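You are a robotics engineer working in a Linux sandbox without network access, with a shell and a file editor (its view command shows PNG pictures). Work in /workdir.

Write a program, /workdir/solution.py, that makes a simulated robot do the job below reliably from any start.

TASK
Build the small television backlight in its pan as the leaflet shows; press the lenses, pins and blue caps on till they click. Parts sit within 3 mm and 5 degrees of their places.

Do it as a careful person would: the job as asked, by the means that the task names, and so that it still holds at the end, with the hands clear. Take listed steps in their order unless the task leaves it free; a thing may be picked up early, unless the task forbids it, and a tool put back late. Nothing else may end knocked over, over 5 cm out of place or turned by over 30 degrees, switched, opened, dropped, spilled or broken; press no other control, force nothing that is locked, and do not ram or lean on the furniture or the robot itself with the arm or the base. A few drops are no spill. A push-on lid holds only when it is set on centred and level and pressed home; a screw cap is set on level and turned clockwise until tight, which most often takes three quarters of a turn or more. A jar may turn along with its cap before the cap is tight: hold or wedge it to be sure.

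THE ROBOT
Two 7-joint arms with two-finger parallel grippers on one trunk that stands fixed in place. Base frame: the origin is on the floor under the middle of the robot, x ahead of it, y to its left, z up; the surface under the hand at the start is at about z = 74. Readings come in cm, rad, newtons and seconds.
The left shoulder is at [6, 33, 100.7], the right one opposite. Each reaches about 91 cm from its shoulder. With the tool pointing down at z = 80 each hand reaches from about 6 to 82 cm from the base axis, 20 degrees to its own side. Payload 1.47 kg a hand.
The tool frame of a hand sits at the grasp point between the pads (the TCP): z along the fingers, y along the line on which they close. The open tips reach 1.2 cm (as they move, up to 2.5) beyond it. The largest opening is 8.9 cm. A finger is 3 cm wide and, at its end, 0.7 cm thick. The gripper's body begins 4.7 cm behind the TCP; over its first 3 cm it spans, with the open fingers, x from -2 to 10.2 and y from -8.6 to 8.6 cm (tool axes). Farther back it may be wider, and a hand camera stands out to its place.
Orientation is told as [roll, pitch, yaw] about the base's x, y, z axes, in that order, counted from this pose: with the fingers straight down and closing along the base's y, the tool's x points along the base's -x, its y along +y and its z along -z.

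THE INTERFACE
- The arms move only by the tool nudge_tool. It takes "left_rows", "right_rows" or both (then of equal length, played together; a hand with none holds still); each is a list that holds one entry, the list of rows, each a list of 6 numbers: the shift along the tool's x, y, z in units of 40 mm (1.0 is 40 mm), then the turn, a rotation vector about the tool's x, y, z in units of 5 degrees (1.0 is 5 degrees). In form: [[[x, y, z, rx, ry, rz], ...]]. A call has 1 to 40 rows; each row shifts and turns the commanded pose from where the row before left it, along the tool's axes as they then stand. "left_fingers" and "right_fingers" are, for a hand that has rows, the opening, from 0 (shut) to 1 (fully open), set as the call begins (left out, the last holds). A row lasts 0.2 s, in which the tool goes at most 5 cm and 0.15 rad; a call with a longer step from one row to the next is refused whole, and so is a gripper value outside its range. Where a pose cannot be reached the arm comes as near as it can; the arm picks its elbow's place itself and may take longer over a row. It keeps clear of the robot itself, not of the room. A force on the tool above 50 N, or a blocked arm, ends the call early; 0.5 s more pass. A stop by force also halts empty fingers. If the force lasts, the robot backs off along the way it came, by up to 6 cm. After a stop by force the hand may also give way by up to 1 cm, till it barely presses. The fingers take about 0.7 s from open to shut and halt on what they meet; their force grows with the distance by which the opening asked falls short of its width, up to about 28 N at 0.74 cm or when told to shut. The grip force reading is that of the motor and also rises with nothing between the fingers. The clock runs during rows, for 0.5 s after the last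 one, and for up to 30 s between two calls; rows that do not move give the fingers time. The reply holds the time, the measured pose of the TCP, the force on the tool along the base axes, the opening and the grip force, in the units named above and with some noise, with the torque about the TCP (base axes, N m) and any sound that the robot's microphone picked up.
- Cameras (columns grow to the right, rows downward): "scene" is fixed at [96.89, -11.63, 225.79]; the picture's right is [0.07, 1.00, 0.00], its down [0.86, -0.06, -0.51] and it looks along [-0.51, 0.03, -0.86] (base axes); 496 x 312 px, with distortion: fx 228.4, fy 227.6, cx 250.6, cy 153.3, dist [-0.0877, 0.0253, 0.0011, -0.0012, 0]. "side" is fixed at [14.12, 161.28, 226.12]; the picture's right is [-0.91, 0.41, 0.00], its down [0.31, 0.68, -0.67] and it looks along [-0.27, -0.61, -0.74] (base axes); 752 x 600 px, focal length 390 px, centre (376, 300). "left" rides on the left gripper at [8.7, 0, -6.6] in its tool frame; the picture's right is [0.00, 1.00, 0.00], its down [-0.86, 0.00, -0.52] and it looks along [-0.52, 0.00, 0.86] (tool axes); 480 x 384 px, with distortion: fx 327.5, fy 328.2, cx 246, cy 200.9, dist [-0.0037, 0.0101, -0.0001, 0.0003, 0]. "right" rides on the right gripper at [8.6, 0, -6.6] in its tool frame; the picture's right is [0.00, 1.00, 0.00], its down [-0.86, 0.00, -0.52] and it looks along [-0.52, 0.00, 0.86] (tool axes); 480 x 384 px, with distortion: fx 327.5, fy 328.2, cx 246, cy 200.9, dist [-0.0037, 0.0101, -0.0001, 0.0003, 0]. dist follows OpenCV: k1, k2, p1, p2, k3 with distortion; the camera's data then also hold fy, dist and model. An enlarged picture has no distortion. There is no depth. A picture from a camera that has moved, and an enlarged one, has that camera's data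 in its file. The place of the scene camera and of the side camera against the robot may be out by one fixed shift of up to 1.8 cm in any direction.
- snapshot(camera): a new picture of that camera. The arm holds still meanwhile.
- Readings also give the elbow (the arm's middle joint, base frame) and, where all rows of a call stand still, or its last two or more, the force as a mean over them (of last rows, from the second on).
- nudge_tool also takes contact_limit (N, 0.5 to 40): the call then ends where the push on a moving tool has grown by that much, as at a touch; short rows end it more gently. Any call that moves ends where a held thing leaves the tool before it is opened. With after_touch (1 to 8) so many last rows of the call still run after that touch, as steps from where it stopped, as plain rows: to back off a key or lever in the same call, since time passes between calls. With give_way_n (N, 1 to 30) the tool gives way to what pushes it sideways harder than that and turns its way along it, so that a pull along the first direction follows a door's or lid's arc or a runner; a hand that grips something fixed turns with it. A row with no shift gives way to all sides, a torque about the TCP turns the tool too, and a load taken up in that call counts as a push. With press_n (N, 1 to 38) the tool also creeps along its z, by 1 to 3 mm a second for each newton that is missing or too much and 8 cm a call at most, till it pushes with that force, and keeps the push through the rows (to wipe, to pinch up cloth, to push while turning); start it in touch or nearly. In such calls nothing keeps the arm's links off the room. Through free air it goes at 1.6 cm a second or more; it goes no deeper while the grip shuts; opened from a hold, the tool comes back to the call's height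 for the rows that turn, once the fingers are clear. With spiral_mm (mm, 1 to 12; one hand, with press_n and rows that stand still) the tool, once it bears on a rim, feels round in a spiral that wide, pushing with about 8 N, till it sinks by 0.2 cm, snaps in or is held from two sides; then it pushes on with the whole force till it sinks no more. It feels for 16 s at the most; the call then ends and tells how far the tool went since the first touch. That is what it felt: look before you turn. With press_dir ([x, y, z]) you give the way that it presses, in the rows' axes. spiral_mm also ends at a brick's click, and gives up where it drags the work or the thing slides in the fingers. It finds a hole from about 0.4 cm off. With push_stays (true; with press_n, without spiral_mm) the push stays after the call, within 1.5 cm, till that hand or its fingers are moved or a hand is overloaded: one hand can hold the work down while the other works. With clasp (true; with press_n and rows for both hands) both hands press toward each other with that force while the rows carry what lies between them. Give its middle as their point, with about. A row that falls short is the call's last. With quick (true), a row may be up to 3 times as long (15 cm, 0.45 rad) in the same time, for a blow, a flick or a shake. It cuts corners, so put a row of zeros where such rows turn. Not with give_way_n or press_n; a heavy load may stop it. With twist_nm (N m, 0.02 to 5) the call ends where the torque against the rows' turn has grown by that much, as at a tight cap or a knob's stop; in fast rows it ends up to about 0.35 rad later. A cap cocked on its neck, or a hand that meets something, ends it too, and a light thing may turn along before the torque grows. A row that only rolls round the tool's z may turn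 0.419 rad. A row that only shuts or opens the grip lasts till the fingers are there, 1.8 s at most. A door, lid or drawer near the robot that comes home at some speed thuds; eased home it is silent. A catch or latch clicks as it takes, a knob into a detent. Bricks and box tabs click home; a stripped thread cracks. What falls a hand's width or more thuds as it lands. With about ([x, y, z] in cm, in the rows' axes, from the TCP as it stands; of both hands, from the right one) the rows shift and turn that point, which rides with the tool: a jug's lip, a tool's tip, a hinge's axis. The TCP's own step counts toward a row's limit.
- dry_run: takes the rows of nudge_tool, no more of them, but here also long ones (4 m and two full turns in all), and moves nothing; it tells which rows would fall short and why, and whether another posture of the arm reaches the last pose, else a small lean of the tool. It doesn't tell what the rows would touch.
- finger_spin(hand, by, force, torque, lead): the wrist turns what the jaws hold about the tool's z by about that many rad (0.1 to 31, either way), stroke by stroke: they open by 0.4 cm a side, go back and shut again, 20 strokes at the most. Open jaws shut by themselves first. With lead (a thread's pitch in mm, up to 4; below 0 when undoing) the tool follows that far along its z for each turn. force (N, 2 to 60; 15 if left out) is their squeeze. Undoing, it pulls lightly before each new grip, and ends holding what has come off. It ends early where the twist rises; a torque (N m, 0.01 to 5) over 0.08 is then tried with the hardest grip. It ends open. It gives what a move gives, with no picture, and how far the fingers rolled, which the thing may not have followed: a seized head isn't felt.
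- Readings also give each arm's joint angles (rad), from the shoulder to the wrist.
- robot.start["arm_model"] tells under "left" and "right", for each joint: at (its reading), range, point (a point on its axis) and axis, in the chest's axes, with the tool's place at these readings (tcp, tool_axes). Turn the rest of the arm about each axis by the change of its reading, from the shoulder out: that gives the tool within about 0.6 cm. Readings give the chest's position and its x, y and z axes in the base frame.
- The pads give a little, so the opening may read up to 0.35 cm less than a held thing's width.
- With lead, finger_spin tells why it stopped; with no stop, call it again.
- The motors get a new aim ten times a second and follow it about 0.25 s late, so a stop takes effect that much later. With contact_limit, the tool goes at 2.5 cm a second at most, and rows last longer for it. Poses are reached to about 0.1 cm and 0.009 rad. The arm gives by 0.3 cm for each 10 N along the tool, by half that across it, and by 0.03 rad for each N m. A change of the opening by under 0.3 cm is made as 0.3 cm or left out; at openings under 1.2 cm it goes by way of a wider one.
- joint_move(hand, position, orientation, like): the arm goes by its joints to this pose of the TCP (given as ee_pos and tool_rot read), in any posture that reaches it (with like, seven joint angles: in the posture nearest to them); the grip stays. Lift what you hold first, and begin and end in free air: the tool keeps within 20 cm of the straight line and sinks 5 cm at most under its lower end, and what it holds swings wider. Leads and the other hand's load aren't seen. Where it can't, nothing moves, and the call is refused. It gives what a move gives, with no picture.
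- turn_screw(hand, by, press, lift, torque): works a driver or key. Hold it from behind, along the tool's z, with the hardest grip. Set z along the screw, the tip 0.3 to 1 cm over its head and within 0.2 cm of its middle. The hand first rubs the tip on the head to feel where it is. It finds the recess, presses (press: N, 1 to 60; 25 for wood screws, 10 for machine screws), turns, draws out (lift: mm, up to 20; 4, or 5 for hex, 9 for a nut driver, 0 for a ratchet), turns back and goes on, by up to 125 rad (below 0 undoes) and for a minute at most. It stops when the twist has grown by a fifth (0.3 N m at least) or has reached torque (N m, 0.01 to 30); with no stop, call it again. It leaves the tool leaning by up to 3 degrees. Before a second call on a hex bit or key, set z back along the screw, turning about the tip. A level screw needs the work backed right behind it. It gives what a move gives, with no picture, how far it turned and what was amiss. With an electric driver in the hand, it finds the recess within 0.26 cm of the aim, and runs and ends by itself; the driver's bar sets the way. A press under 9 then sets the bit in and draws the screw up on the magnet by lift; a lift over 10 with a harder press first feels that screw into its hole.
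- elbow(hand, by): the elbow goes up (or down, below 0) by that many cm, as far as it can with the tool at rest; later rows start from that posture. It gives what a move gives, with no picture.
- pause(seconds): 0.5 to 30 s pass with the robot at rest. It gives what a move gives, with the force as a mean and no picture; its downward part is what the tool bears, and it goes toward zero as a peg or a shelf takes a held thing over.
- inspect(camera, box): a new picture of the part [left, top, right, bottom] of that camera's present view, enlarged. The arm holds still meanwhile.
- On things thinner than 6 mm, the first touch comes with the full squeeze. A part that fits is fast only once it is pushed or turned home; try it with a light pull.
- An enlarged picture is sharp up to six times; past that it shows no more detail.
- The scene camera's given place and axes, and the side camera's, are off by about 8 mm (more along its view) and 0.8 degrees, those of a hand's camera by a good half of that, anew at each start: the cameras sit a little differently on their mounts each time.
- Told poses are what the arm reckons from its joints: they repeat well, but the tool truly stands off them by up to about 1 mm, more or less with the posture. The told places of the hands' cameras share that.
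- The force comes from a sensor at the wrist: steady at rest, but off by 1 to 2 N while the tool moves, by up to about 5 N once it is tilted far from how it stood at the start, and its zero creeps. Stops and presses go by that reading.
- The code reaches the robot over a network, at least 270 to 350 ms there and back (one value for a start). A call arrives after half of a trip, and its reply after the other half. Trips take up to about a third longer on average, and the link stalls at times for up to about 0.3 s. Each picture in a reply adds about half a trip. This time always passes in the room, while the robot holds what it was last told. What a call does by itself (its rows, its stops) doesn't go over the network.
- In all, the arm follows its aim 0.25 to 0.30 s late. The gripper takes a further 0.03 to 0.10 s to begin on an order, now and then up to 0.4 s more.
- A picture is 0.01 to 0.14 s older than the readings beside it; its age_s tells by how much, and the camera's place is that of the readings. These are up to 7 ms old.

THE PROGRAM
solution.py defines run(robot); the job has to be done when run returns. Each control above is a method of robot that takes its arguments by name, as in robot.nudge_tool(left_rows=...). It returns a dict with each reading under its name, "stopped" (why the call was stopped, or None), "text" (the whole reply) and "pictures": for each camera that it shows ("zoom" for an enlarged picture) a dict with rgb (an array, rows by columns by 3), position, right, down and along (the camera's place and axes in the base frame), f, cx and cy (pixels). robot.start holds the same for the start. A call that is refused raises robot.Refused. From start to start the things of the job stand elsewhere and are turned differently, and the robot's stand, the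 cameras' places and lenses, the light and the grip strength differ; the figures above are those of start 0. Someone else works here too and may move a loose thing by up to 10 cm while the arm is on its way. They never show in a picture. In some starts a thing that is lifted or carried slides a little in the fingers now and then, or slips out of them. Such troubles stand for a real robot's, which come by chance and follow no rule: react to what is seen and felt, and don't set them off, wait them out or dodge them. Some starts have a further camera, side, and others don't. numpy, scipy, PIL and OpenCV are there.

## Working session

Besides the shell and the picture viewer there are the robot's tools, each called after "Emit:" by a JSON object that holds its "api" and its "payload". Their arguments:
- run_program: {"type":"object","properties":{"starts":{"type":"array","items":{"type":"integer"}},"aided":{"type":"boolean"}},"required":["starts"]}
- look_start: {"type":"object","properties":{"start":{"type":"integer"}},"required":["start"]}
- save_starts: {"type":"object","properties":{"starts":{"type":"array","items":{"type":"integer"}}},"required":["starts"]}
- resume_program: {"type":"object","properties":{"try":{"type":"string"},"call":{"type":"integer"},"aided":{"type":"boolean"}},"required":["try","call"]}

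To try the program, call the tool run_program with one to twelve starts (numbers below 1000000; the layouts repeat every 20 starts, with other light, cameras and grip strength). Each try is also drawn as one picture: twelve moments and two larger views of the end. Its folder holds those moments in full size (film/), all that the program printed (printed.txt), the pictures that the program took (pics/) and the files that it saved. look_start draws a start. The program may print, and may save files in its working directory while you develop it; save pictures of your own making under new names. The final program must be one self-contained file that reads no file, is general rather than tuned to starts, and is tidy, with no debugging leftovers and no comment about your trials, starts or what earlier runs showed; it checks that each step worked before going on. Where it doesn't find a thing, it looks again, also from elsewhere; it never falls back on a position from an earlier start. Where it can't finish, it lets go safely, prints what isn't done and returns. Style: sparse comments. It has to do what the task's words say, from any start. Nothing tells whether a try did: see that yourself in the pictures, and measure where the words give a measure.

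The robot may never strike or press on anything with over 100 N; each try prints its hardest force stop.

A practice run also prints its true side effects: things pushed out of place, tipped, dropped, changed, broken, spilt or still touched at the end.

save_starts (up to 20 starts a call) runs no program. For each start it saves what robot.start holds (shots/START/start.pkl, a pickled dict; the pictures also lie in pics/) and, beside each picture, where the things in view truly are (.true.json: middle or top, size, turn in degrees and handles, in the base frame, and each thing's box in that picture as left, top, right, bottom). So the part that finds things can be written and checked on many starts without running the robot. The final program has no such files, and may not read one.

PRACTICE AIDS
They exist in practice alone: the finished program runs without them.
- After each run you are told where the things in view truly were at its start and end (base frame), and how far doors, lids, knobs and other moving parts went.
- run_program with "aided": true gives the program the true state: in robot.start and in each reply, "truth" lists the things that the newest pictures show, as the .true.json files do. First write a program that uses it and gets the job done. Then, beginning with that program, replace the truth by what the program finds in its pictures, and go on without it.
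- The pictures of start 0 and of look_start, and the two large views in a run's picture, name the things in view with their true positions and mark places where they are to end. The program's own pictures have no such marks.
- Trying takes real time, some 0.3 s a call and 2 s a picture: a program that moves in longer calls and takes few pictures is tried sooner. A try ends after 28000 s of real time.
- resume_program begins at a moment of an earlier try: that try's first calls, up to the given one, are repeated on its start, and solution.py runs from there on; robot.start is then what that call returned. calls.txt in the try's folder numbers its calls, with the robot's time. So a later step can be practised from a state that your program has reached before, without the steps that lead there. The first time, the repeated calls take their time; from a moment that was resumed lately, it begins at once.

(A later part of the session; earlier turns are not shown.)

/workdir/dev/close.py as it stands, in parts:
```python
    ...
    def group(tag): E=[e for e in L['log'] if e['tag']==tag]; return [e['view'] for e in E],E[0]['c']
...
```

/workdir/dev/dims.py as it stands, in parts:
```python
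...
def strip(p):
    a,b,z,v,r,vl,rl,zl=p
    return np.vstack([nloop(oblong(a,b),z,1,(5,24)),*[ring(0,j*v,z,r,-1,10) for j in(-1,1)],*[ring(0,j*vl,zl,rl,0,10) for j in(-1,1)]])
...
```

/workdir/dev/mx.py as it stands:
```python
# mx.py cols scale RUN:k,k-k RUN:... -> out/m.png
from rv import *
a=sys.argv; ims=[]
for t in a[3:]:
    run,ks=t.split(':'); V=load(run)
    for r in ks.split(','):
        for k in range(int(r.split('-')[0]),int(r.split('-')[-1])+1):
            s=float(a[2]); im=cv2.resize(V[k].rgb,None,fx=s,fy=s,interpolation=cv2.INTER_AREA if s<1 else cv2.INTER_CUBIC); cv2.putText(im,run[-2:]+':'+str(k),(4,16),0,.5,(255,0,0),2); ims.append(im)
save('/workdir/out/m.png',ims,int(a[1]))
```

```bash
cd /workdir && cat runs/036_start130/printed.txt | cut -c1-200 | head -150
```

```text
         (pic 1 call 4)
         (pic 2 call 6)
         (pic 3 call 8)
         (pic 4 call 10)
         (pic 5 call 13)
         (pic 6 call 15)
         (pic 7 call 17)
         (pic 8 call 19)
         (pic 9 call 21)
         (pic 10 call 23)
[('strip', [59.6, -44.1, 74.9]), ('strip', [51.9, -33.3, 74.5]), ('strip', [49.7, -25.0, 74.7]), ('pin', [76.2, 4.9, 74.9]), ('pin', [50.1, 13.3, 74.8]), ('cap', [67.4, 6.3, 74.0]), ('cap', [70.8, 4.2
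## checkpoint 23 t 40 done 0
         (pic 11 call 25)
         (pic 12 call 27)
      strip 0.92 2 [ 59.55 -44.05  74.82] 1.1218878986787395
      level 0.72 [ 59.53 -44.05  74.97]
      grounded -0.03
   pick strip right fit 3.5 [ 59.2 -46.2  77.7] [81. 29.  0.]
      short 0.09 True width 1.81 [ 1.8 -0.5  4.2]
         (pic 13 call 36)
      hold firm 0.84 [-0.08  0.04  0.  ] 2.81 loose 0.92 [-0.09  0.04 -0.1 ] [ 1.38  0.11 -2.43]
         (pic 14 call 39)
      hold firm 0.70 [-0.    0.01  0.  ] 0.15 loose 0.80 [-0.01  0.   -0.14] [-0.92 -0.51 -0.54]
         (pic 15 call 40)
      pan 0.94 [-0.01 -0.03 -0.04] -0.07 0.37
      aim [ 1. 29.  1.] [0.06 0.07 0.05] [ 0.24 -0.29 -0.02]
      sway 0.4 [ 1.1 -0.8  0.5]
      down 0.14 [ 1.  -1.   1.1]
         (pic 16 call 48)
      seated 0.43 pan 0.90 [[-0.35, 0.1, -0.15], [-0.35, 0.09, -0.15], [-0.39, 0.1, -0.08], [-0.39, 0.09, -0.09]]
## checkpoint 48 t 110 done 1
         (pic 17 call 50)
         (pic 18 call 52)
      strip 0.94 2 [ 49.55 -24.74  74.7 ] 16.64410685965812
      level 0.55 [ 49.56 -24.65  74.98]
      grounded 0.03
   pick strip right fit 5.0 [ 48.5 -23.6  77.2] [-10.  33. -19.]
      short 0.44 True width 0.67 [ 1.1 -0.5 13.3]
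strip: the fingers didn't close on it
## checkpoint 60 t 131 done 1
         (pic 19 call 62)
         (pic 20 call 64)
      strip 0.91 2 [ 51.77 -33.42  74.44] 5.905763682291414
      level 0.5 [ 51.82 -33.51  74.  ]
      grounded -0.15
   pick strip right fit 1.7 [ 51.1 -34.   77.3] [31. 24.  4.]
      untangle [ 1.96 -0.2  -2.04  2.56  0.55  0.22 -1.19]
      short -0.21 False width 1.81 [ 1.2 -0.5  1. ]
         (pic 21 call 75)
      hold firm 0.89 [-0.03  0.    0.  ] -0.19 loose 0.91 [-0.02  0.01  0.03] [-0.71 -0.39 -0.18]
         (pic 22 call 78)
      hold firm 0.76 [-0.    0.01  0.  ] -0.01 loose 0.77 [ 0.    0.01 -0.01] [-0.87 -0.77 -0.47]
         (pic 23 call 79)
      pan 0.95 [-0.   -0.02  0.07] -0.0 0.06
      aim [ 5. 29. -0.] [0.08 0.   0.09] [ 0.07  0.26 -0.33]
      sway 0.47 [ 1.3 -0.7  0.5]
      down 0.47 [ 1.  -0.8  0.7]
      circled 0.16 [1.  1.6 1. ]
         (pic 24 call 89)
      seated 0.80 pan 0.94 [[-0.04, 0.0, 0.01], [-0.04, 0.0, -0.0], [-0.03, 0.0, -0.26], [-0.03, 0.01, -0.27]]
## checkpoint 89 t 185 done 2
         (pic 25 call 92)
         (pic 26 call 94)
      strip 0.31 0 [ 49.54 -25.    73.74] 24.54286094093042
      level 0.27 [ 49.51 -25.15  74.  ]
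      TRUE ([50.0, -23.4, 74.2], 180, 72.0)
strip: it isn't where it was seen
         (pic 27 call 97)
         (pic 28 call 99)
         (pic 29 call 101)
   search strip [(array([ 50. , -23.4,  74.3]), 0.96)]
## checkpoint 101 t 206 done 2
         (pic 30 call 103)
         (pic 31 call 105)
      strip 0.74 0 [ 50.08 -23.41  74.12] 0.9264779936372328
      back 0.95 [ 50.08 -23.41  74.12] 0.9538070308085185
      level 0.93 [ 50.06 -23.41  74.14]
      grounded -0.0
strip: there is no room for the fingers
## checkpoint 105 t 222 done 2
         (pic 32 call 107)
      large 0.85 [ 53.77 -37.61  74.03] 0.38061971529366523
      level 0.83 [ 53.77 -37.59  74.  ]
   pick frame right fit 0.5 [ 46.9 -41.7  76.7] [-93.  -0.   0.]
      short 0.02 False width 1.59 [ 0.8 -0.2  0.4]
         (pic 33 call 114)
      hold firm 0.81 [-0.01  0.02  0.  ] -0.07 loose 0.81 [-0.02  0.02 -0.11] [-0.59  0.5   0.06]
   set down [ 51.8  -50.61  76.77] [-75.     0.    -0.11] 0.00011459347208369784
         (pic 34 call 121)
         (pic 35 call 123)
      strip 0.75 0 [ 50.04 -23.41  74.11] 1.348367191962331
      back 0.95 [ 50.04 -23.41  74.11] 1.2871379305805741
      level 0.92 [ 50.   -23.4   74.14]
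      grounded -0.0
   pick strip right turn 10.3 [ 46.5 -22.3  76.9] [162. -28.  -0.]
      short 0.04 True width 1.81 [ 1.1 -0.9  7.6]
         (pic 36 call 131)
      hold firm 0.88 [ 0.12 -0.02  0.  ] -0.4 loose 0.88 [-0.09  0.05  0.03] [ 0.14 -0.6   0.33]
   set down [ 56.95 -46.71  81.38] [90. 84. -0.] 68.0961782847438
## checkpoint 137 t 293 done 2
         (pic 37 call 139)
         (pic 38 call 141)
      strip 0.95 2 [ 56.97 -46.24  74.01] 0.5777577849706537
      level 0.94 [ 56.98 -46.24  74.  ]
      grounded 0.0
   pick strip right fit 3.2 [ 57.  -44.5  76.7] [-90.  22.  -0.]
      short 0.20 True width 1.78 [-1.1 -0.1  6.2]
         (pic 39 call 149)
      hold firm 0.90 [-0.01  0.1   0.  ] 0.2 loose 0.90 [-0.01  0.1   0.02] [-0.24  0.34 -0.29]
         (nudge_tool 150: ['right hand out of reach, approached as far as the arm can: row 12 (row 12: the arm is stretched; short by 1.7 cm and 0.052 rad)'])
      fell short [-5.13 -8.67  2.83] [ 0.09  1.36  1.01  0.48  1.77 -1.46 -1.68]
the right arm keeps its posture
         (nudge_tool 155: ['right hand out of reach, approached as far as the arm can: row 17 (row 17: the arm is stretched; short by 1.1 cm and 0.0 rad)'])
strip: the arm can't get there
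## checkpoint 161 t 344 done 2
         (nudge_tool 162: ['right hand out of reach, approached as far as the arm can: row 18 (row 18: joint 7 at its end (1 is at the shoulder); short by 0.2 cm and 0.105 rad)'])
      fell short [ 0.87  1.33 -0.61] [-1.42  1.49  1.68  1.98  1.66 -1.18 -3.06]
         (pic 40 call 168)
         (pic 41 call 170)
      strip 0.91 2 [ 57.03 -46.26  74.01] 1.7515700710783026
      level 0.9 [ 57.03 -46.25  74.  ]
      grounded 0.0
   pick strip right fit 6.8 [ 57.1 -47.4  76.8] [91. 29.  0.]
      short 0.17 True width 1.78 [-0.7 -0.9  7.1]
         (pic 42 call 178)
      hold firm 0.91 [-0.04  0.01  0.  ] -0.15 loose 0.91 [-0.04  0.01 -0.03] [ 0.12 -0.06  0.24]
         (nudge_tool 179: ['stopped in row 10 (right hand): the held thing left the tool; the commanded pose is now the measured one'])
strip: it slipped out of the fingers
         (pic 43 call 182)
         (pic 44 call 184)
         (pic 45 call 186)
   search strip [(array([ 65.5, -33.6,  74. ]), 0.94)]
## checkpoint 186 t 389 done 2
         (pic 46 call 188)
      untangle [-2.58 -0.59  2.26  1.96  1.12  1.12 -2.2 ]
         (pic 47 call 193)
      strip 0.89 2 [ 65.5  -33.58  73.85] 0.7524488595381232
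      level 0.73 [ 65.49 -33.58  74.  ]
      grounded 0.0
strip: there is no room for the fingers
## checkpoint 193 t 408 done 2
         (pic 48 call 195)
      large 0.79 [ 57.12 -44.78  74.08] 0.46766141729402233
      level 0.74 [ 57.12 -44.75  74.  ]
   pick frame right fit 0.6 [ 51.9 -50.8  76.7] [-75.  -0.   0.]
      short 0.04 False width 1.59 [ 0.3 -0.2  1.4]
         (pic 49 call 201)
      hold firm 0.78 [-0.15  0.02  0.  ] -0.0 loose 0.79 [-0.17  0.02  0.  ] [-0.44 -0.18 -0.05]
   set down [ 50.27 -64.07  76.79] [-75.     0.     0.23] 0.00011459347208369784
         (pic 50 call 209)
```

```bash
cd /workdir/dev && OMP_NUM_THREADS=1 python3 mx.py 4 0.8 036_start130:13-16,24 031_start100:16 032_start118:16 && grep -B12 "seated 0.43" ../runs/032_start118/printed.txt | cut -c1-200;  grep -B8 -H "seated 0.76 pan 0.83" ../runs/031_start100/printed.txt | cut -c1-200
```

```text
   pick strip left fit 3.1 [ 43.8 -21.2  76.8] [-11.  29.   0.]
      short -0.10 False width 1.81 [-0.2 -2.2  0.2]
         (pic 29 call 105)
      hold firm 0.86 [-0.02  0.07  0.  ] 1.24 loose 0.88 [-0.03  0.07  0.04] [ 0.18  0.52 -1.34]
         (pic 30 call 108)
      hold firm 0.71 [-0.01 -0.    0.  ] -0.05 loose 0.71 [-0.02 -0.    0.01] [-0.46  0.24 -0.19]
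         (pic 31 call 109)
      pan 0.95 [-0.04 -0.06  0.18] 0.09 0.38
      aim [-2. 29.  0.] [ 0.02  0.04 -0.08] [-0.05 -0.    0.03]
      sway -0.02 [ 1.3 -0.1 -0.4]
      down -0.07 [-0.6  1.6  1.5]
         (pic 32 call 116)
      seated 0.43 pan 0.94 [[-0.07, 0.04, -0.07], [-0.07, 0.05, -0.08], [-0.04, 0.04, 0.0], [-0.04, 0.05, -0.01]]
../runs/031_start100/printed.txt-      hold firm 0.80 [-0.  0.  0.] -0.0 loose 0.80 [0.01 0.01 0.02] [ 0.54  0.12 -0.14]
../runs/031_start100/printed.txt-         (pic 21 call 66)
../runs/031_start100/printed.txt-      pan 0.80 [-0.05 -0.2   0.1 ] 0.19 0.17
../runs/031_start100/printed.txt-      aim [ -0. -15.  -0.] [ 0.   -0.01 -0.02] [ 0.09 -0.01 -0.03]
../runs/031_start100/printed.txt-      sway 0.44 [-1.2 -0.2  1.8]
../runs/031_start100/printed.txt-      down 0.43 [-0.6  0.1  0.5]
../runs/031_start100/printed.txt-      circled 0.03 [-2.3  0.   5.9]
../runs/031_start100/printed.txt-         (pic 22 call 75)
../runs/031_start100/printed.txt:      seated 0.76 pan 0.83 [[-0.04, 0.27, -0.15], [-0.04, 0.27, -0.16], [-0.01, 0.27, -0.43], [-0.01, 0.28, -0.44]]
```

View /workdir/out/m.png

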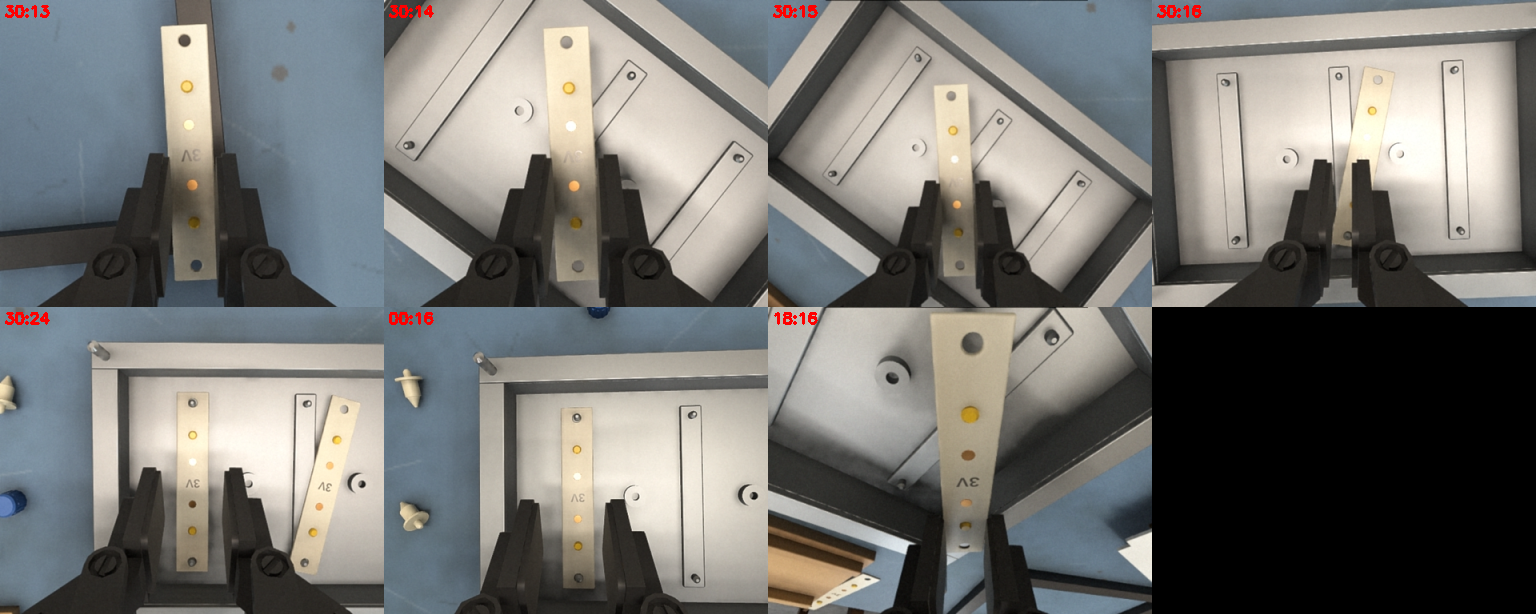

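```bash
cd /workdir && cat runs/036_start131/printed.txt | cut -c1-200 | awk '/large/{n++} n>=2' | head -70; sed -n 44,52p runs/036_start130/calls.txt | cut -c1-300
```

```text
      large 0.97 [ 70.26 -39.97  76.01] 0.21484327526122826
      level 0.92 [ 70.24 -39.94  75.96]
   pick diffuser right fit 0.9 [ 68.9 -53.   77.9] [-96.  -0.   0.]
      short 0.01 False width 2.39 [ 0.6  0.3 -0.1]
         (pic 90 call 388)
      hold firm 0.56 [-0.01  0.    0.  ] 0.16 loose 0.77 [ 0.09 -0.27  0.06] [-0.64 -0.    0.56]
   set down [64.33  2.61 76.07] [-90.    -0.28   0.52] 0.00011459347208369784
## checkpoint 394 t 811 done 12
         (pic 91 call 397)
      large 0.97 [64.34 15.62 74.05] 0.47064485428107267
      level 0.96 [64.33 15.64 74.  ]
         (pic 92 call 401)
      large 0.7 [64.32 15.68 73.89] 0.9594557427631136
      level 0.59 [64.34 15.64 74.  ]
   pick diffuser left fit 11.2 [64.3  3.  76.5] [-90.   8.   0.]
      short 0.17 True width 2.39 [-1.1  0.2  5.9]
         (nudge_tool 408: ['stopped in row 4 (left hand): the held thing left the tool; the commanded pose is now the measured one'])
diffuser: it slipped out of the fingers
         (pic 93 call 411)
         (pic 94 call 413)
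         (pic 95 call 415)
   search diffuser [(array([64.1, 15.8, 74. ]), 0.96)]
## checkpoint 415 t 856 done 12
         (pic 96 call 417)
      large 0.97 [64.06 15.68 74.05] 0.21508265444437644
      level 0.96 [64.06 15.68 74.  ]
   pick diffuser left fit 11.3 [63.5  3.  76.5] [-92.   8.   0.]
      short 0.16 True width 2.39 [ 0.4 -0.6  4.9]
         (nudge_tool 424: ['stopped in row 4 (left hand): the held thing left the tool; the commanded pose is now the measured one'])
diffuser: it slipped out of the fingers
         (pic 97 call 427)
         (pic 98 call 429)
         (pic 99 call 431)
   search diffuser [(array([64.1, 15.8, 74. ]), 0.97)]
## checkpoint 431 t 891 done 12
         (pic 100 call 433)
      large 0.97 [64.16 15.7  74.07] 0.17539891050315692
      level 0.94 [64.16 15.72 74.  ]
   pick diffuser left fit 11.2 [63.7  3.  76.5] [-92.   8.   0.]
      short 0.17 True width 2.39 [-1.3  1.   5.5]
         (nudge_tool 440: ['stopped in row 4 (left hand): the held thing left the tool; the commanded pose is now the measured one'])
diffuser: it slipped out of the fingers
         (pic 101 call 443)
         (pic 102 call 445)
         (pic 103 call 447)
   search diffuser [(array([64.2, 15.7, 74. ]), 0.96)]
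## checkpoint 447 t 925 done 12
         (pic 104 call 449)
      large 0.97 [64.18 15.63 74.07] 0.14064423266111678
      level 0.92 [64.18 15.66 74.  ]
   pick diffuser left fit 11.2 [63.8  2.9 76.5] [-92.   8.   0.]
      short 0.17 True width 2.39 [-1.2  1.   5.7]
         (nudge_tool 456: ['stopped in row 4 (left hand): the held thing left the tool; the commanded pose is now the measured one'])
diffuser: it slipped out of the fingers
         (pic 105 call 459)
         (pic 106 call 461)
         (pic 107 call 463)
   search diffuser [(array([64. , 15.6, 74. ]), 0.96)]
## checkpoint 463 t 959 done 12
         (pic 108 call 465)
      large 0.97 [64.01 15.56 74.06] 0.1781568169359855
      level 0.94 [64.   15.58 74.  ]
   pick diffuser left fit 11.3 [63.5  2.9 76.5] [-92.   8.   0.]
      short 0.17 True width 2.39 [ 1.4 -0.7  4.5]
         (nudge_tool 472: ['stopped in row 4 (left hand): the held thing left the tool; the commanded pose is now the measured one'])
diffuser: it slipped out of the fingers
         (pic 109 call 475)
         (pic 110 call 477)
         (pic 111 call 479)
   search diffuser [(array([64.4, 15.6, 74. ]), 0.96)]
44 104.6 s nudge_tool
45 106.7 s nudge_tool
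46 108.3 s nudge_tool
47 110.0 s nudge_tool
48 110.3 s inspect
49 113.1 s nudge_tool
50 113.4 s inspect
51 115.0 s nudge_tool
52 115.2 s inspect
```

```bash
cd /workdir && cat > dev/holds.py <<'E'
import glob,re,sys
import numpy as np
for f in sorted(glob.glob('/workdir/runs/03[0-9]_*/printed.txt')+glob.glob('/workdir/runs/0[4-9][0-9]_*/printed.txt')+glob.glob('/workdir/runs/02[7-9]_*/printed.txt')):
    L=[l.rstrip() for l in open(f)]
    kind=None
    for i,l in enumerate(L):
        m=re.match(r'   pick (\w+) (\w+) (\w+) .*\[(.*)\]',l)
        if m: kind,side,use,att=m.groups(); n=0
        m=re.match(r'      hold firm (\S+) .* loose (\S+) (.*)',l)
        if m and kind==sys.argv[1]:
            n+=1
            if float(m.group(2))>float(m.group(1))+0.085:
                nxt=next((x.strip()[:12] for x in L[i:i+14] if x.strip().startswith(('press ','set down','##'))),'')
                print(f.split('/')[-2],L[i-1].split()[1],use,att.split()[1],n,m.group(1),m.group(2),m.group(3),nxt)
E
python3 dev/holds.py cap; echo; python3 dev/holds.py diffuser; grep -h -B2 -E "pick (reflector|frame|diffuser)" runs/03*/printed.txt runs/027*/printed.txt | awk '/large/{s=$2} /pick/{a[$2]=a[$2]" "s} END{for(k in a)print k,a[k]}'
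```

```text
027_start78 183 turn -0. 1 0.85 0.94 [-0.1  -0.01  0.16] [-0.   -0.67  0.38] set down [ 5
027_start78 187 fit 25. 2 0.83 0.94 [ 0.    0.   -0.01] [0.04 4.22 0.01] press True [
027_start96 122 fit 39. 2 0.66 0.78 [-0.36  0.08 -0.65] [  0.62 -14.02   0.87] press True [
027_start96 178 fit 25. 1 0.45 0.71 [-0.25  0.03 -0.19] [  1.01 -14.92   0.8 ] ## checkpoin
031_start100 121 fit 25. 1 0.80 0.90 [ 0.06  0.09 -0.02] [-0.07  4.24 -0.03] press True [
031_start100 122 fit 25. 2 0.56 0.91 [0.07 0.02 0.24] [-0.1   9.45 -0.03] press True [
031_start100 135 turn -0. 1 0.76 0.90 [-0.1   0.09  0.21] [ 0.    0.06 -0.08] set down [ 5
031_start105 110 fit 25. 2 0.79 0.89 [ 0.   -0.03 -0.04] [0.8  3.87 0.34] press True [
031_start107 143 turn -0. 1 0.84 0.97 [0.28 0.12 0.17] [ 0.12 -0.04  0.  ] set down [63
031_start107 151 fit 25. 1 0.80 0.90 [0.13 0.02 0.05] [0.24 3.49 0.1 ] press True [
031_start107 157 fit 25. 2 0.80 0.92 [-0.    0.04  0.03] [0.19 3.88 0.08] press True [
031_start108 148 turn -0. 1 0.86 0.95 [-0.04  0.02  0.17] [ 0.   -0.26 -0.19] set down [ 5
031_start110 130 fit 25. 1 0.73 0.84 [ 0.02  0.16 -0.  ] [-0.43  4.35 -0.18] press True [
031_start110 141 fit 25. 1 0.75 0.84 [ 0.01 -0.02  0.05] [-0.19  3.36 -0.08] press True [
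032_start114 136 fit 32. 1 0.70 0.80 [-0.04 -0.04  0.19] [0.73 2.07 0.4 ] press True [
032_start115 99 fit 25. 1 0.77 0.86 [ 0.05 -0.06  0.06] [-0.09  2.55 -0.04] press True [
032_start117 113 fit 25. 2 0.55 0.64 [-0.04 -0.   -0.14] [ 0.15 -2.1   0.09] press True [
032_start119 104 fit 25. 1 0.73 0.86 [-0.22  0.02 -0.  ] [0.56 3.78 0.23] press True [
032_start119 116 fit 25. 2 0.55 0.64 [0.   0.01 0.01] [ 0.12 -4.07  0.06] press True [
036_start122 129 fit 25. 3 0.50 0.78 [ 0.32 -0.29  0.61] [ 0.15 15.26  0.04] set down [ 5
036_start122 137 fit 39. 1 0.67 0.76 [ 0.02  0.02 -0.39] [ 0.14 -3.09 -0.11] press False 
036_start122 138 fit 39. 2 0.61 0.76 [-0.02  0.24  0.11] [  0.22 -14.52   0.6 ] press False 
036_start122 141 fit 39. 4 0.69 0.90 [ 0.01 -0.02 -0.95] [0.16 0.58 0.11] press False 
036_start122 156 fit 25. 3 0.43 0.68 [-0.49 -0.19  0.13] [-0.02 -9.97 -0.01] press False 

027_start78 154 fit -0. 1 0.06 0.20 [-0.11 -0.22 -0.21] [ 5.48 -2.09  2.36] ## checkpoin
027_start78 159 fit -0. 1 0.52 0.78 [-0.05  0.16  0.28] [-0.19 -1.19  0.08] set down [ 7
027_start78 161 fit -1. 1 0.69 0.79 [-0.07  0.17  0.01] [-0.46 -0.29 -0.04] ## checkpoin
027_start96 106 fit 15. 1 0.76 0.89 [-0.15  0.09  0.24] [-0.51 -1.16  0.29] 
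031_start100 102 fit -0. 1 0.62 0.86 [-0.07  0.06  0.17] [ 0.19 -0.64  0.1 ] ## checkpoin
031_start102 159 fit -0. 1 0.65 0.81 [-0.11  0.11  0.23] [-0.38 -1.13  0.26] ## checkpoin
031_start105 90 fit -0. 1 0.73 0.88 [-0.03 -0.05  0.1 ] [ 0.17 -0.35  0.05] ## checkpoin
031_start106 93 fit -0. 1 0.59 0.75 [-0.06  0.13  0.26] [-0.31 -1.05  0.1 ] ## checkpoin
031_start106 94 fit -0. 2 0.69 0.81 [ 0.12 -0.11 -0.12] [ 0.4   0.68 -0.46] ## checkpoin
031_start108 111 fit 15. 2 0.73 0.85 [ 0.07  0.   -0.18] [-0.13 -0.84 -0.33] ## checkpoin
031_start110 100 fit -0. 1 0.50 0.77 [0.11 0.19 0.18] [ 0.64 -0.5  -0.99] ## checkpoin
031_start110 101 fit -0. 2 0.82 0.93 [0.18 0.19 0.05] [-0.63 -0.33  0.73] ## checkpoin
032_start114 119 fit -0. 2 0.27 0.81 [-0.    0.04 -0.82] [0.12 3.42 0.15] ## checkpoin
032_start117 91 fit 15. 1 0.76 0.87 [-0.03  0.13 -0.02] [-0.1  -0.16 -0.01] ## checkpoin
032_start119 92 fit -0. 2 0.69 0.84 [ 0.04 -0.07 -0.05] [ 0.15 -0.02  0.09] ## checkpoin
032_start123 103 fit -0. 1 0.61 0.83 [-0.18  0.08  0.08] [-0.28 -0.78  0.93] ## checkpoin
032_start123 104 fit -0. 2 0.67 0.77 [-0.14  0.14 -0.13] [ 0.57  0.73 -0.5 ] ## checkpoin
032_start129 102 fit -0. 2 0.71 0.85 [ 0.04 -0.04  0.11] [ 0.24 -0.41  0.35] ## checkpoin
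036_start122 112 fit -0. 1 0.58 0.81 [-0.08  0.11  0.11] [-0.34 -0.95  0.04] ## checkpoin
036_start131 90 fit -0. 1 0.56 0.77 [ 0.09 -0.27  0.06] [-0.64 -0.    0.56] set down [64
diffuser  0.97 0.93 0.97 0.96 0.9 0.98 0.98 0.98 0.97 0.98 0.98 0.97 0.98 0.95 0.97 0.94 0.96 0.97 0.98 0.97 0.97 0.96 0.98 0.97 0.7 0.97 0.97 0.97 0.97 0.97 0.97 0.97 0.97 0.97 0.96 0.97 0.97 0.87
reflector  0.91 0.94 0.93 0.9 0.91 0.9 0.92 0.93 0.93 0.88 0.9 0.9 0.93 0.9 0.91 0.92 0.96 0.93 0.94 0.95 0.82 0.88 0.76 0.94 0.94 0.92 0.94 0.89 0.92 0.79 0.93 0.9 0.91
frame  0.85 0.8 0.75 0.8 0.84 0.87 0.79 0.66 0.73 0.82 0.84 0.81 0.85 0.81 0.83 0.8 0.79 0.78 0.66 0.66 0.56 0.8 0.82 0.79 0.76 0.79 0.79 0.73 0.85 0.79 0.79 0.74 0.83 0.83 0.76 0.83
```

```bash
cd /workdir/dev && OMP_NUM_THREADS=1 python3 mx.py 4 0.8 036_start122:149,150,153,159-165; tail -70 ../runs/036_start122/printed.txt | grep -c pic; cat ../src/26_survey.py
```

```text
39
def plan_views(views, step, z, blur=0.0):
    """Each view laid flat at height z: its colours, where it has any, and where it looks the most steeply."""
    points = grid(step, z)
    layers, slants = [], []
    for view in views:
        uv = view.project(points)
        valid = view.holds(uv, 1) & ((points - view.pose.p) @ view.pose.axis > 5)
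        valid = cv2.erode(valid.astype(np.uint8), np.ones((5, 5), np.uint8)) > 0
        layers.append((view.sample(uv, blur), valid))
        slants.append(np.where(valid, np.linalg.norm((points - view.pose.p)[..., :2], axis=-1), 1e3))
    steepest = np.argmin(slants, axis=0)
    return [(image, valid, valid & (steepest == k)) for k, (image, valid) in enumerate(layers)]


def peaks(score, radius, count, floor):
    score = score.astype(np.float32)
    top = (score >= cv2.dilate(score, np.ones((2 * radius + 1,) * 2, np.uint8))) & (score > floor)
    return sorted(map(tuple, np.argwhere(top)), key=lambda k: -score[k])[:count]


def outlines(views, kind, table, count, hue=(0.5, 0.35, 0.15), step=0.2):
    """Places and turns at which the kind's outline shows best in this hue."""
    z = table + kind.level
    slope = np.zeros(grid(step, z).shape[:2] + (2,), np.float32)
    for image, _, mine in plan_views(views, step, z, 0.8):
        grey = image @ np.float32(hue)
        slope[mine] = np.stack([cv2.Sobel(grey, cv2.CV_32F, *d, scale=0.25) for d in ((0, 1), (1, 0))], -1)[mine]
    slope /= np.sqrt(np.sum(slope ** 2, -1, keepdims=True) + 8.0 ** 2)
    ways = [np.maximum(slope @ np.float32([np.cos(a), np.sin(a)]), 0) ** 4 for a in np.arange(24) * np.pi / 12]
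    ways += [np.maximum(ways[k], ways[(k + 12) % 24]) for k in range(24)]
    pad, (nx, ny) = int(16 / step), slope.shape[:2]
    ways = [np.pad(cv2.blur(cv2.dilate(w, np.ones((3, 3), np.uint8)), (3, 3)), pad) for w in ways]
    rows = kind.shape.edges(1e3 * UP)
    rows = rows[::max(1, len(rows) // 90)]
    best, turns = np.zeros((nx, ny), np.float32), np.zeros((nx, ny))
    for yaw in np.arange(0, kind.period, 3.0):
        cells = np.round(rows[:, :3] @ rot_z(yaw).T / step).astype(int) + pad
        bins = np.round((np.degrees(np.arctan2(rows[:, 4], rows[:, 3])) + yaw + np.where(rows[:, 6] < 0, -90, 90)) / 15)
        score = np.zeros((nx, ny), np.float32)
        for (i, j, _), k in zip(cells, bins.astype(int) % 24 + 24 * (rows[:, 6] == 0)):
            score += ways[k][i:i + nx, j:j + ny]
        turns[score > best] = yaw
        best = np.maximum(best, score)
    return [lying(*(AREA[0] + step * np.array(k)), table, turns[k]) for k in peaks(best / len(rows), 4, count, 0.2)]


def showing(views, kind, pose, count=4):
    """The views that show the most of a thing, the nearest first."""
    corners = pose(np.vstack([kind.hull, kind.middle]))
    shares = [np.mean(v.holds(v.project(corners))) for v in views]
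    order = sorted(range(len(views)), key=lambda k: norm(views[k].pose.p - pose.p) - 20 * shares[k])
    return [views[k] for k in order if shares[k] > 0.3][:count]


def find_large(views, kind, table, taken=()):
    """The best fit of a large kind, away from the places that others have taken."""
    found = []
    for guess in [g for g in outlines(views, kind, table, 16) if all(norm(flat(g.p - p)) > 6 for p in taken)][:6]:
        for base in (2.0, 0.0) if kind is DIFFUSER else (0.0,):
            near = showing(views, kind, guess.shifted(base * UP))
            if near:
                p = near[0].at_height(near[0].project(guess.p + kind.level * UP), table + kind.level - (kind is DIFFUSER) * (2 - base))
                found.append(fit(near, kind.shape, Pose(flat(p) + (table + base) * UP, guess.R),
                                 (0.5, 0.5, 0.1, 0.4, 0.4, 2.5), (0.9, 0.35, 0.15)))
    return sorted([pose for pose in found if pose.score > 0.5 and pose.seen > 0.4], key=lambda pose: -pose.score)[:1]


YELLOW, BLUE, WHITE, ON_WOOD = vec(0.5, 0.5, -1.0), vec(-1.0, 0.0, 1.0), vec(0.55, 0.0, 0.45), vec(-0.2, 0.0, 1.0)


def spots(view, hue, radius, z, floor, spare=0, skip=None):
    """Pixels that stand out in this hue against a ring round them, of which so many twelfths may be alike."""
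    scale = view.f[0] / norm(view.at_height(view.c, z) - view.pose.p)
    shrink = min(1.0, 10.0 / (radius * scale))
    image = cv2.resize(view.rgb, None, fx=shrink, fy=shrink, interpolation=cv2.INTER_AREA)
    r = radius * scale * shrink
    field = cv2.GaussianBlur(np.log(image.astype(np.float32) + 10) @ np.float32(hue), (0, 0), 0.12 * r)
    pad, (h, w) = int(r) + 1, field.shape
    if skip is not None and not skip.all():
        skip = cv2.resize(skip.astype(np.uint8), (w, h)) > 0
        field[skip] = np.median(field[~skip])
    wide = np.pad(field, pad, mode="edge")
    offsets = [np.round(pad + r * vec(np.cos(a), np.sin(a))).astype(int) for a in np.arange(12) * np.pi / 6]
    excess = field - np.sort([wide[i:i + h, j:j + w] for i, j in offsets], axis=0)[-1 - spare]
    score = cv2.GaussianBlur(np.maximum(excess, 0), (0, 0), 0.15 * r)
    found = [((vec(j, i) + 0.5) / shrink - 0.5, float(score[i, j])) for i, j in peaks(score, int(0.4 * r), 60, floor)]
    return [(uv, strength) for uv, strength in found if view.holds(uv, 2)]


def clutter(view, radius):
    """How much edges, however faint, run all ways within this many pixels."""
    grey = cv2.GaussianBlur(np.log(view.rgb.astype(np.float32) + 30).mean(2), (0, 0), 0.7)
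    x, y = [cv2.Sobel(grey, cv2.CV_32F, *d) for d in ((1, 0), (0, 1))]
    size = np.hypot(x, y)
    weight = (cv2.dilate(view.hidden, np.ones((3, 3), np.uint8)) == 0) / (size ** 2 + (3 * np.median(size) + 0.01) ** 2)
    xx, xy, yy = [cv2.GaussianBlur(a * weight, (0, 0), 0.55 * radius) for a in (x * x, x * y, y * y)]
    return ((xx + yy) / 2 - np.hypot((xx - yy) / 2, xy)).astype(np.float32)


def tint(views, points, hue):
    """The mean hue at each of the points, over the views that show it."""
    total, count = 0, 0
    for view in views:
        uv = view.project(points)
        total = total + np.log(view.sample(uv[None], 0.5)[0] + 10) @ hue * view.holds(uv)
        count = count + view.holds(uv)
    return np.where(count > 0, total / np.maximum(count, 1), np.nan)


def lit(views, pose):
    """How many of a strip's two LEDs stand out in yellow."""
    yellow = tint(views, pose([(u + d, 0, 0.25) for u in (-2.7, 2.7) for d in (0, -0.7, 0.7)]), YELLOW).reshape(2, 3)
    return int(np.sum(yellow[:, 0] - np.fmax(yellow[:, 1], yellow[:, 2]) > 0.2))


def shows_back(views, pose):
    """Whether a plain cream band lies here, unlike the ground on either side of it."""
    rows = [pose([(u, v, 0.16) for u in np.arange(-4, 4.1, 0.2)]) for v in (0, -0.6, 0.6, -1.35, 1.35)]
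    bands = [tint(views, points, YELLOW) for points in rows]
    own, seen = np.fmax(bands[1], bands[2]), np.isfinite(bands[0] + bands[1] + bands[2])
    if seen.sum() < 23 or np.sum(bands[0] - own > 0.2) > 1 or not -0.1 < np.median(own[seen]) < 0.3:
        return False
    steps = [np.nanmedian(np.r_[bands[0] - side, 0]) for side in bands[3:]]
    return np.nanmedian(tint(views, rows[0], WHITE)) > 4.9 and all(step > 0.05 or step < -0.15 for step in steps)


def led_pairs(views, table):
    guesses = []
    for view in views:
        leds = [(view.at_height(uv, table + 1.0), s) for uv, s in spots(view, YELLOW, 0.55, table + 1.0, 0.15, 1)]
        for k, (a, first) in enumerate(leds):
            for b, second in leds[:k]:
                if 4.2 < norm(b - a) < 6.2:
                    guess = Pose((a + b) / 2, rot_z(heading(b - a)))
                    guess.score, guess.view = min(first, second), view
                    guesses.append(guess)
    return distinct(guesses, 0.6, 8)


def find_strips(views, table):
    guesses = led_pairs(views, table)
    for guess in outlines(views, STRIP, table, 12):
        guess = guess.shifted(STRIP.level * UP)
        guesses += [guess] if showing(views, STRIP, guess) else []
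    found = []
    for guess in guesses:
        near = showing(views, STRIP, guess, 3) or [guess.view]
        source = getattr(guess, "view", near[0])
        for z in (0.0, 0.7, 1.5):
            p = source.at_height(source.project(guess.p), table + z + 0.2) - 0.2 * UP
            for shape, least in ((STRIP.shape, 1), (STRIP_FRONT, 2)):
                pose = fit(near, shape, Pose(p, guess.R), (0.3, 0.3, 0.4, 10, 10, 3), (0.7, 0.35, 0.2, 0.12))
                pose.lit = lit(near, pose)
                if pose.lit >= least and pose.p[2] > table - 0.4 and pose.score > 0.7 - 0.2 * pose.lit:
                    pose.score += 0.3 * (pose.lit - 2)
                    found.append(pose)
                    break
    sure = distinct([pose for pose in found if pose.lit == 2], 1.0, 15)
    return distinct(sure + [p for p in found if all(norm(flat(p.p - q.p)) > 2.2 for q in sure)], 1.0, 15)


def find_overturned_strips(views, table):
    found = []
    for guess in outlines(views, STRIP, table, 10, 4 * YELLOW) + outlines(views, STRIP, table, 10):
        near = showing(views, STRIP, guess, 3)
        for z in (0.1, 0.8, 1.7) if near else ():
            p = near[0].at_height(near[0].project(guess.p + STRIP.level * UP), table + z + 0.2) - 0.2 * UP
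            pose = fit(near, STRIP_BACK, Pose(p, guess.R), (0.4, 0.4, 0.4, 10, 10, 3), (0.8, 0.35, 0.2, 0.12))
            if pose.score > 0.58 and pose.p[2] > table - 0.4 and shows_back(near, pose):
                found.append(overturned(pose))
    return distinct(found, 2.5)


def overturned(pose, over=OVERTURN):
    other = pose @ over
    other.score = pose.score
    return other


def find_covered_strips(views, table, heights):
    """Strips of which only a part shows between other things."""
    open_views = [copy.copy(view) for view in views]
    for view in open_views:
        view.hidden = view.hidden | heights.shade(view, table)
    found = []
    for guess in outlines(views, STRIP, table, 60):
        near = showing(open_views, STRIP, guess, 3)
        if near and np.mean(heights.at(guess(STRIP.solid)) > table + 0.05) < 0.75:
            pose = fit(near, STRIP.shape, guess, (0.5, 0.5, 0.05, 1, 1, 3), (0.9, 0.35, 0.15))
            middle, sides = [pose([(u, v, 0.16) for u in np.arange(-5, 5, 0.3) for v in (-half, half)]) for half in (0.55, 1.3)]
            steps = tint(near, middle, WHITE) - tint(near, sides, WHITE)
            cream = (steps > 0.25) & (tint(near, middle, YELLOW) > -0.1)
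            if pose.score > 0.55 and cream.sum() > max(12, 0.8 * np.isfinite(steps).sum()):
                found.append(pose)
    return distinct(found, 2.0)


def distinct(poses, apart, turned=180):
    kept = []
    for pose in sorted(poses, key=lambda p: -p.score):
        if all(norm(flat(pose.p - q.p)) > apart or abs(wrap(pose.yaw - q.yaw, 180)) > turned for q in kept):
            kept.append(pose)
    return kept


def bare_bench(views, table):
    """Where some view shows the bench's own colour, which has less red than anything that stands on it."""
    bare = np.zeros(grid(2 * CELL, table).shape[:2], bool)
    for image, valid, _ in plan_views(views, 2 * CELL, table, 1.0):
        red = np.log((image[..., 0] + 10) / (image[..., 1] + 10))
        if valid.any():
            bare |= valid & (red < np.percentile(red[valid], 15) + 0.11) & (image[..., 1] > 35)
    return cv2.resize(bare.astype(np.uint8), None, fx=2, fy=2, interpolation=cv2.INTER_NEAREST)


def stances(kind):
    """Turns from which to start the fit of a round part."""
    leans = {PIN: (0, 40, 75, 106, 180), LENS: (0, 25, 55, 90, 125, 155, 180), CAP: (0, 90, 180)}[kind]
    return [rot_z(az) @ rot_y(lean) for lean in leans for az in (range(0, 360, 30) if lean % 180 else (0,))]


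def resting(kind, rot, point, z):
    """The pose with the part's middle over the point and its lowest spot at height z."""
    r, h = exposed(kind, rot).shape.r, exposed(kind, rot).shape.z
    low = np.min(h * rot[2, 2] - r * np.sqrt(max(0.0, 1 - rot[2, 2] ** 2)))
    return Pose(vec(*(point - rot @ kind.middle)[:2], z - low), rot)


def silhouette(view, kind, pose):
    mask = np.zeros(view.rgb.shape[:2], np.uint8)
    rings = [view.project(pose(ring(0, 0, z, r)[:, :3])) for r, z in zip(kind.shape.r, kind.shape.z)]
    for a, b in zip(rings, rings[1:]):
        cv2.fillConvexPoly(mask, cv2.convexHull(np.round(np.clip(8 * np.vstack([a, b]), -3e4, 3e4)).astype(np.int32)), 1, shift=3)
    return mask


def overlap(views, kind, pose):
    """How well the part's silhouette matches a patch of its own colour; white in the shade shows by its want of blue."""
    shares = []
    for view in views:
        inside = silhouette(view, exposed(kind, pose.R), pose)
        reach = int(0.4 * view.f[0] / norm(pose.p - view.pose.p)) + 1
        about = cv2.dilate(inside, np.ones((2 * reach + 1,) * 2, np.uint8)) > view.hidden
        inside = inside[about] > 0
        if inside.sum() > 20 and (~inside).sum() > 20:
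            values = np.log(view.rgb[about] + 10.0) @ np.transpose([BLUE] if kind is CAP else [WHITE, -BLUE, ON_WOOD])
            own, other = np.percentile(values[inside], 60, axis=0), np.median(values[~inside], axis=0)
            telling = own[0] > 0.35 if kind is CAP else np.array([True, True, other[1] > 0.35])
            patch = (values > other + np.maximum(0.4 * (own - other), 0.08)) & telling
            shares.append(np.max(patch[inside].sum(0) / (inside.sum() + patch[~inside].sum(0))))
    return float(np.mean(shares)) if shares else 0.0


def likeness(views, kind, pose):
    """How sure a fit of a round part is; a clear lens on a white ground shows by its edges alone."""
    patch = overlap(views, kind, pose)
    if kind is not LENS:
        return float(np.sqrt(pose.score * patch))
    edges = 0.2 + 0.85 * pose.all_round
    return edges if pale(views, pose(kind.middle)) else float(np.sqrt(edges * min(edges, patch)))


def unlikely(heights, middle):
    """By how much less a round part is believed in here: astride an edge, on a ledge or inside a fitted one."""
    astride = np.ptp(heights.at(middle + disc(0.4, 0.0))) > 0.7
    perched = np.mean(heights.at(middle + disc(1.0, 0.0)) < middle[2] - 2.2) > 0.1
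    inside = any(t.kind.round and t.seat is not None and norm(t.middle - middle) < 1.0 for t in heights.things)
    return 0.08 * (astride or perched) + 0.5 * inside


def pale(views, point):
    """Whether the spot is about as bright as the brightest round it, as a hole or the bench is not."""
    inside, outside = [tint(views, point + ring(0, 0, 0, r)[:, :3], WHITE) for r in (0.6, 1.25)]
    return np.nanmedian(np.r_[inside, -9]) > np.nanpercentile(np.r_[outside, -9], 70) - 0.3


def fit_round(views, kind, point, base, known=None):
    """The best pose of a round part that the first view shows at this point, resting at about this height."""
    uv, fits = views[0].project(point), []
    for rot in stances(kind):
        shown = exposed(kind, rot)
        pose = resting(kind, rot, point, base)
        pose = resting(kind, rot, views[0].at_height(uv, pose(shown.middle)[2]), base)
        lean = 0.5 if abs(rot[2, 2]) > 0.99 else 8.0
        fits.append(fit(views[:2], shown.shape, pose, (0.2, 0.2, 0.1, lean, lean, 10), (0.45, 0.2), 120))
    fits = sorted(fits[1:-1], key=lambda f: -f.score * f.seen ** 0.5)[:5] + [fits[0], fits[-1]] + ([] if known is None else [known])
    fits = [fit(views, exposed(kind, f.R).shape, f, (0.1, 0.1, 0.1, 3, 3, 5), (0.2, 0.1), 120) for f in fits]
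    for pose in fits:
        pose.score = likeness(views, kind, pose)
    return max(fits, key=lambda f: f.score)


def sighted(view, uv, heights, table):
    """The middles that a round part may have if it shows at this pixel and rests on what is known to stand there."""
    ray = view.at_height(np.tile(uv, (40, 1)), table + 0.6 + np.linspace(3.9, 0, 40)[:, None])
    borne = np.r_[False, ray[:-1, 2] - 0.6 <= heights.at(ray[:-1]), True]
    return ray[borne[1:] & ~borne[:-1]]


def round_guesses(views, kind, heights, table, shaded):
    """Spots that have a round kind's size and hue, the clearest first; shaded leaves out what is known."""
    guesses = []
    hue, radius = (BLUE, 1.15) if kind is CAP else (WHITE, 1.5)
    wood, parts = heights.only(BOARD, REST), heights.only(STRIP, LENS, REFLECTOR, FRAME)
    for view in views:
        skip = (view.hidden > 0) | (shaded and heights.shade(view, table))
        found = [(spot, not shaded) for spot in spots(view, hue, radius, table + 0.6, 0.14, 3, skip)]
        if kind is not CAP and wood.shade(view, table).any():
            skip = ~wood.shade(view, table) | (shaded and parts.shade(view, table))
            found += [((uv, 0.7 * strength), True) for uv, strength in spots(view, ON_WOOD, radius, table + 1.4, 0.17, 3, skip)]
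        for (uv, strength), raised in found:
            places = sighted(view, uv, heights, table) if raised else [view.at_height(uv, table + 0.6)]
            guess = Pose(places[-1])
            guess.score, guess.view, guess.places = strength, view, places
            guesses.append(guess)
    return distinct(guesses, 0.8)


def faint_spots(views, heights, table):
    """Where edges on a white part belong to nothing that is known; only a close look can tell what lies there."""
    points = grid(0.2, 0.0)
    points[..., 2] = heights.at(points) + 0.5
    white = heights.only(PAN, REFLECTOR, DIFFUSER)
    total = count = 0
    for view in views:
        uv = view.project(points)
        field = clutter(heights.without_edges(view), 0.9 * view.f[0] / (view.pose.p[2] - table))
        seen = view.holds(uv, 6) & (unit(points - view.pose.p) @ view.pose.axis > 0.6)
        total = total + seen * cv2.remap(field, np.clip(uv, 0, 2000).astype(np.float32), None, cv2.INTER_LINEAR)
        count = count + seen
    score = total / (count + 0.5) * (white.at(points) > table)
    guesses = []
    for k in peaks(score, 5, 12, 0.04):
        guess = Pose(points[k] - 0.5 * UP)
        guess.score = 0.42 + 1.2 * min(float(score[k]), 0.16)
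        guesses += [guess] if pale(views, points[k]) else []
    return guesses


def find_on_stands(views, board):
    """The lenses that sit on their stands on the peg board."""
    found = []
    for u, v in STANDS + [(2.0, -2.5), (2.0, 2.5)]:
        guess = Pose(board((u, v, 1.4)))
        near = showing(views, LENS, guess, 3)
        pose = fit(near, LENS.shape, guess, (0.2, 0.2, 0.05, 0, 0, 0), (0.35, 0.15)) if near else None
        if pose and overlap(near, LENS, pose) > 0.5:
            found.append(pose)
    return found
```

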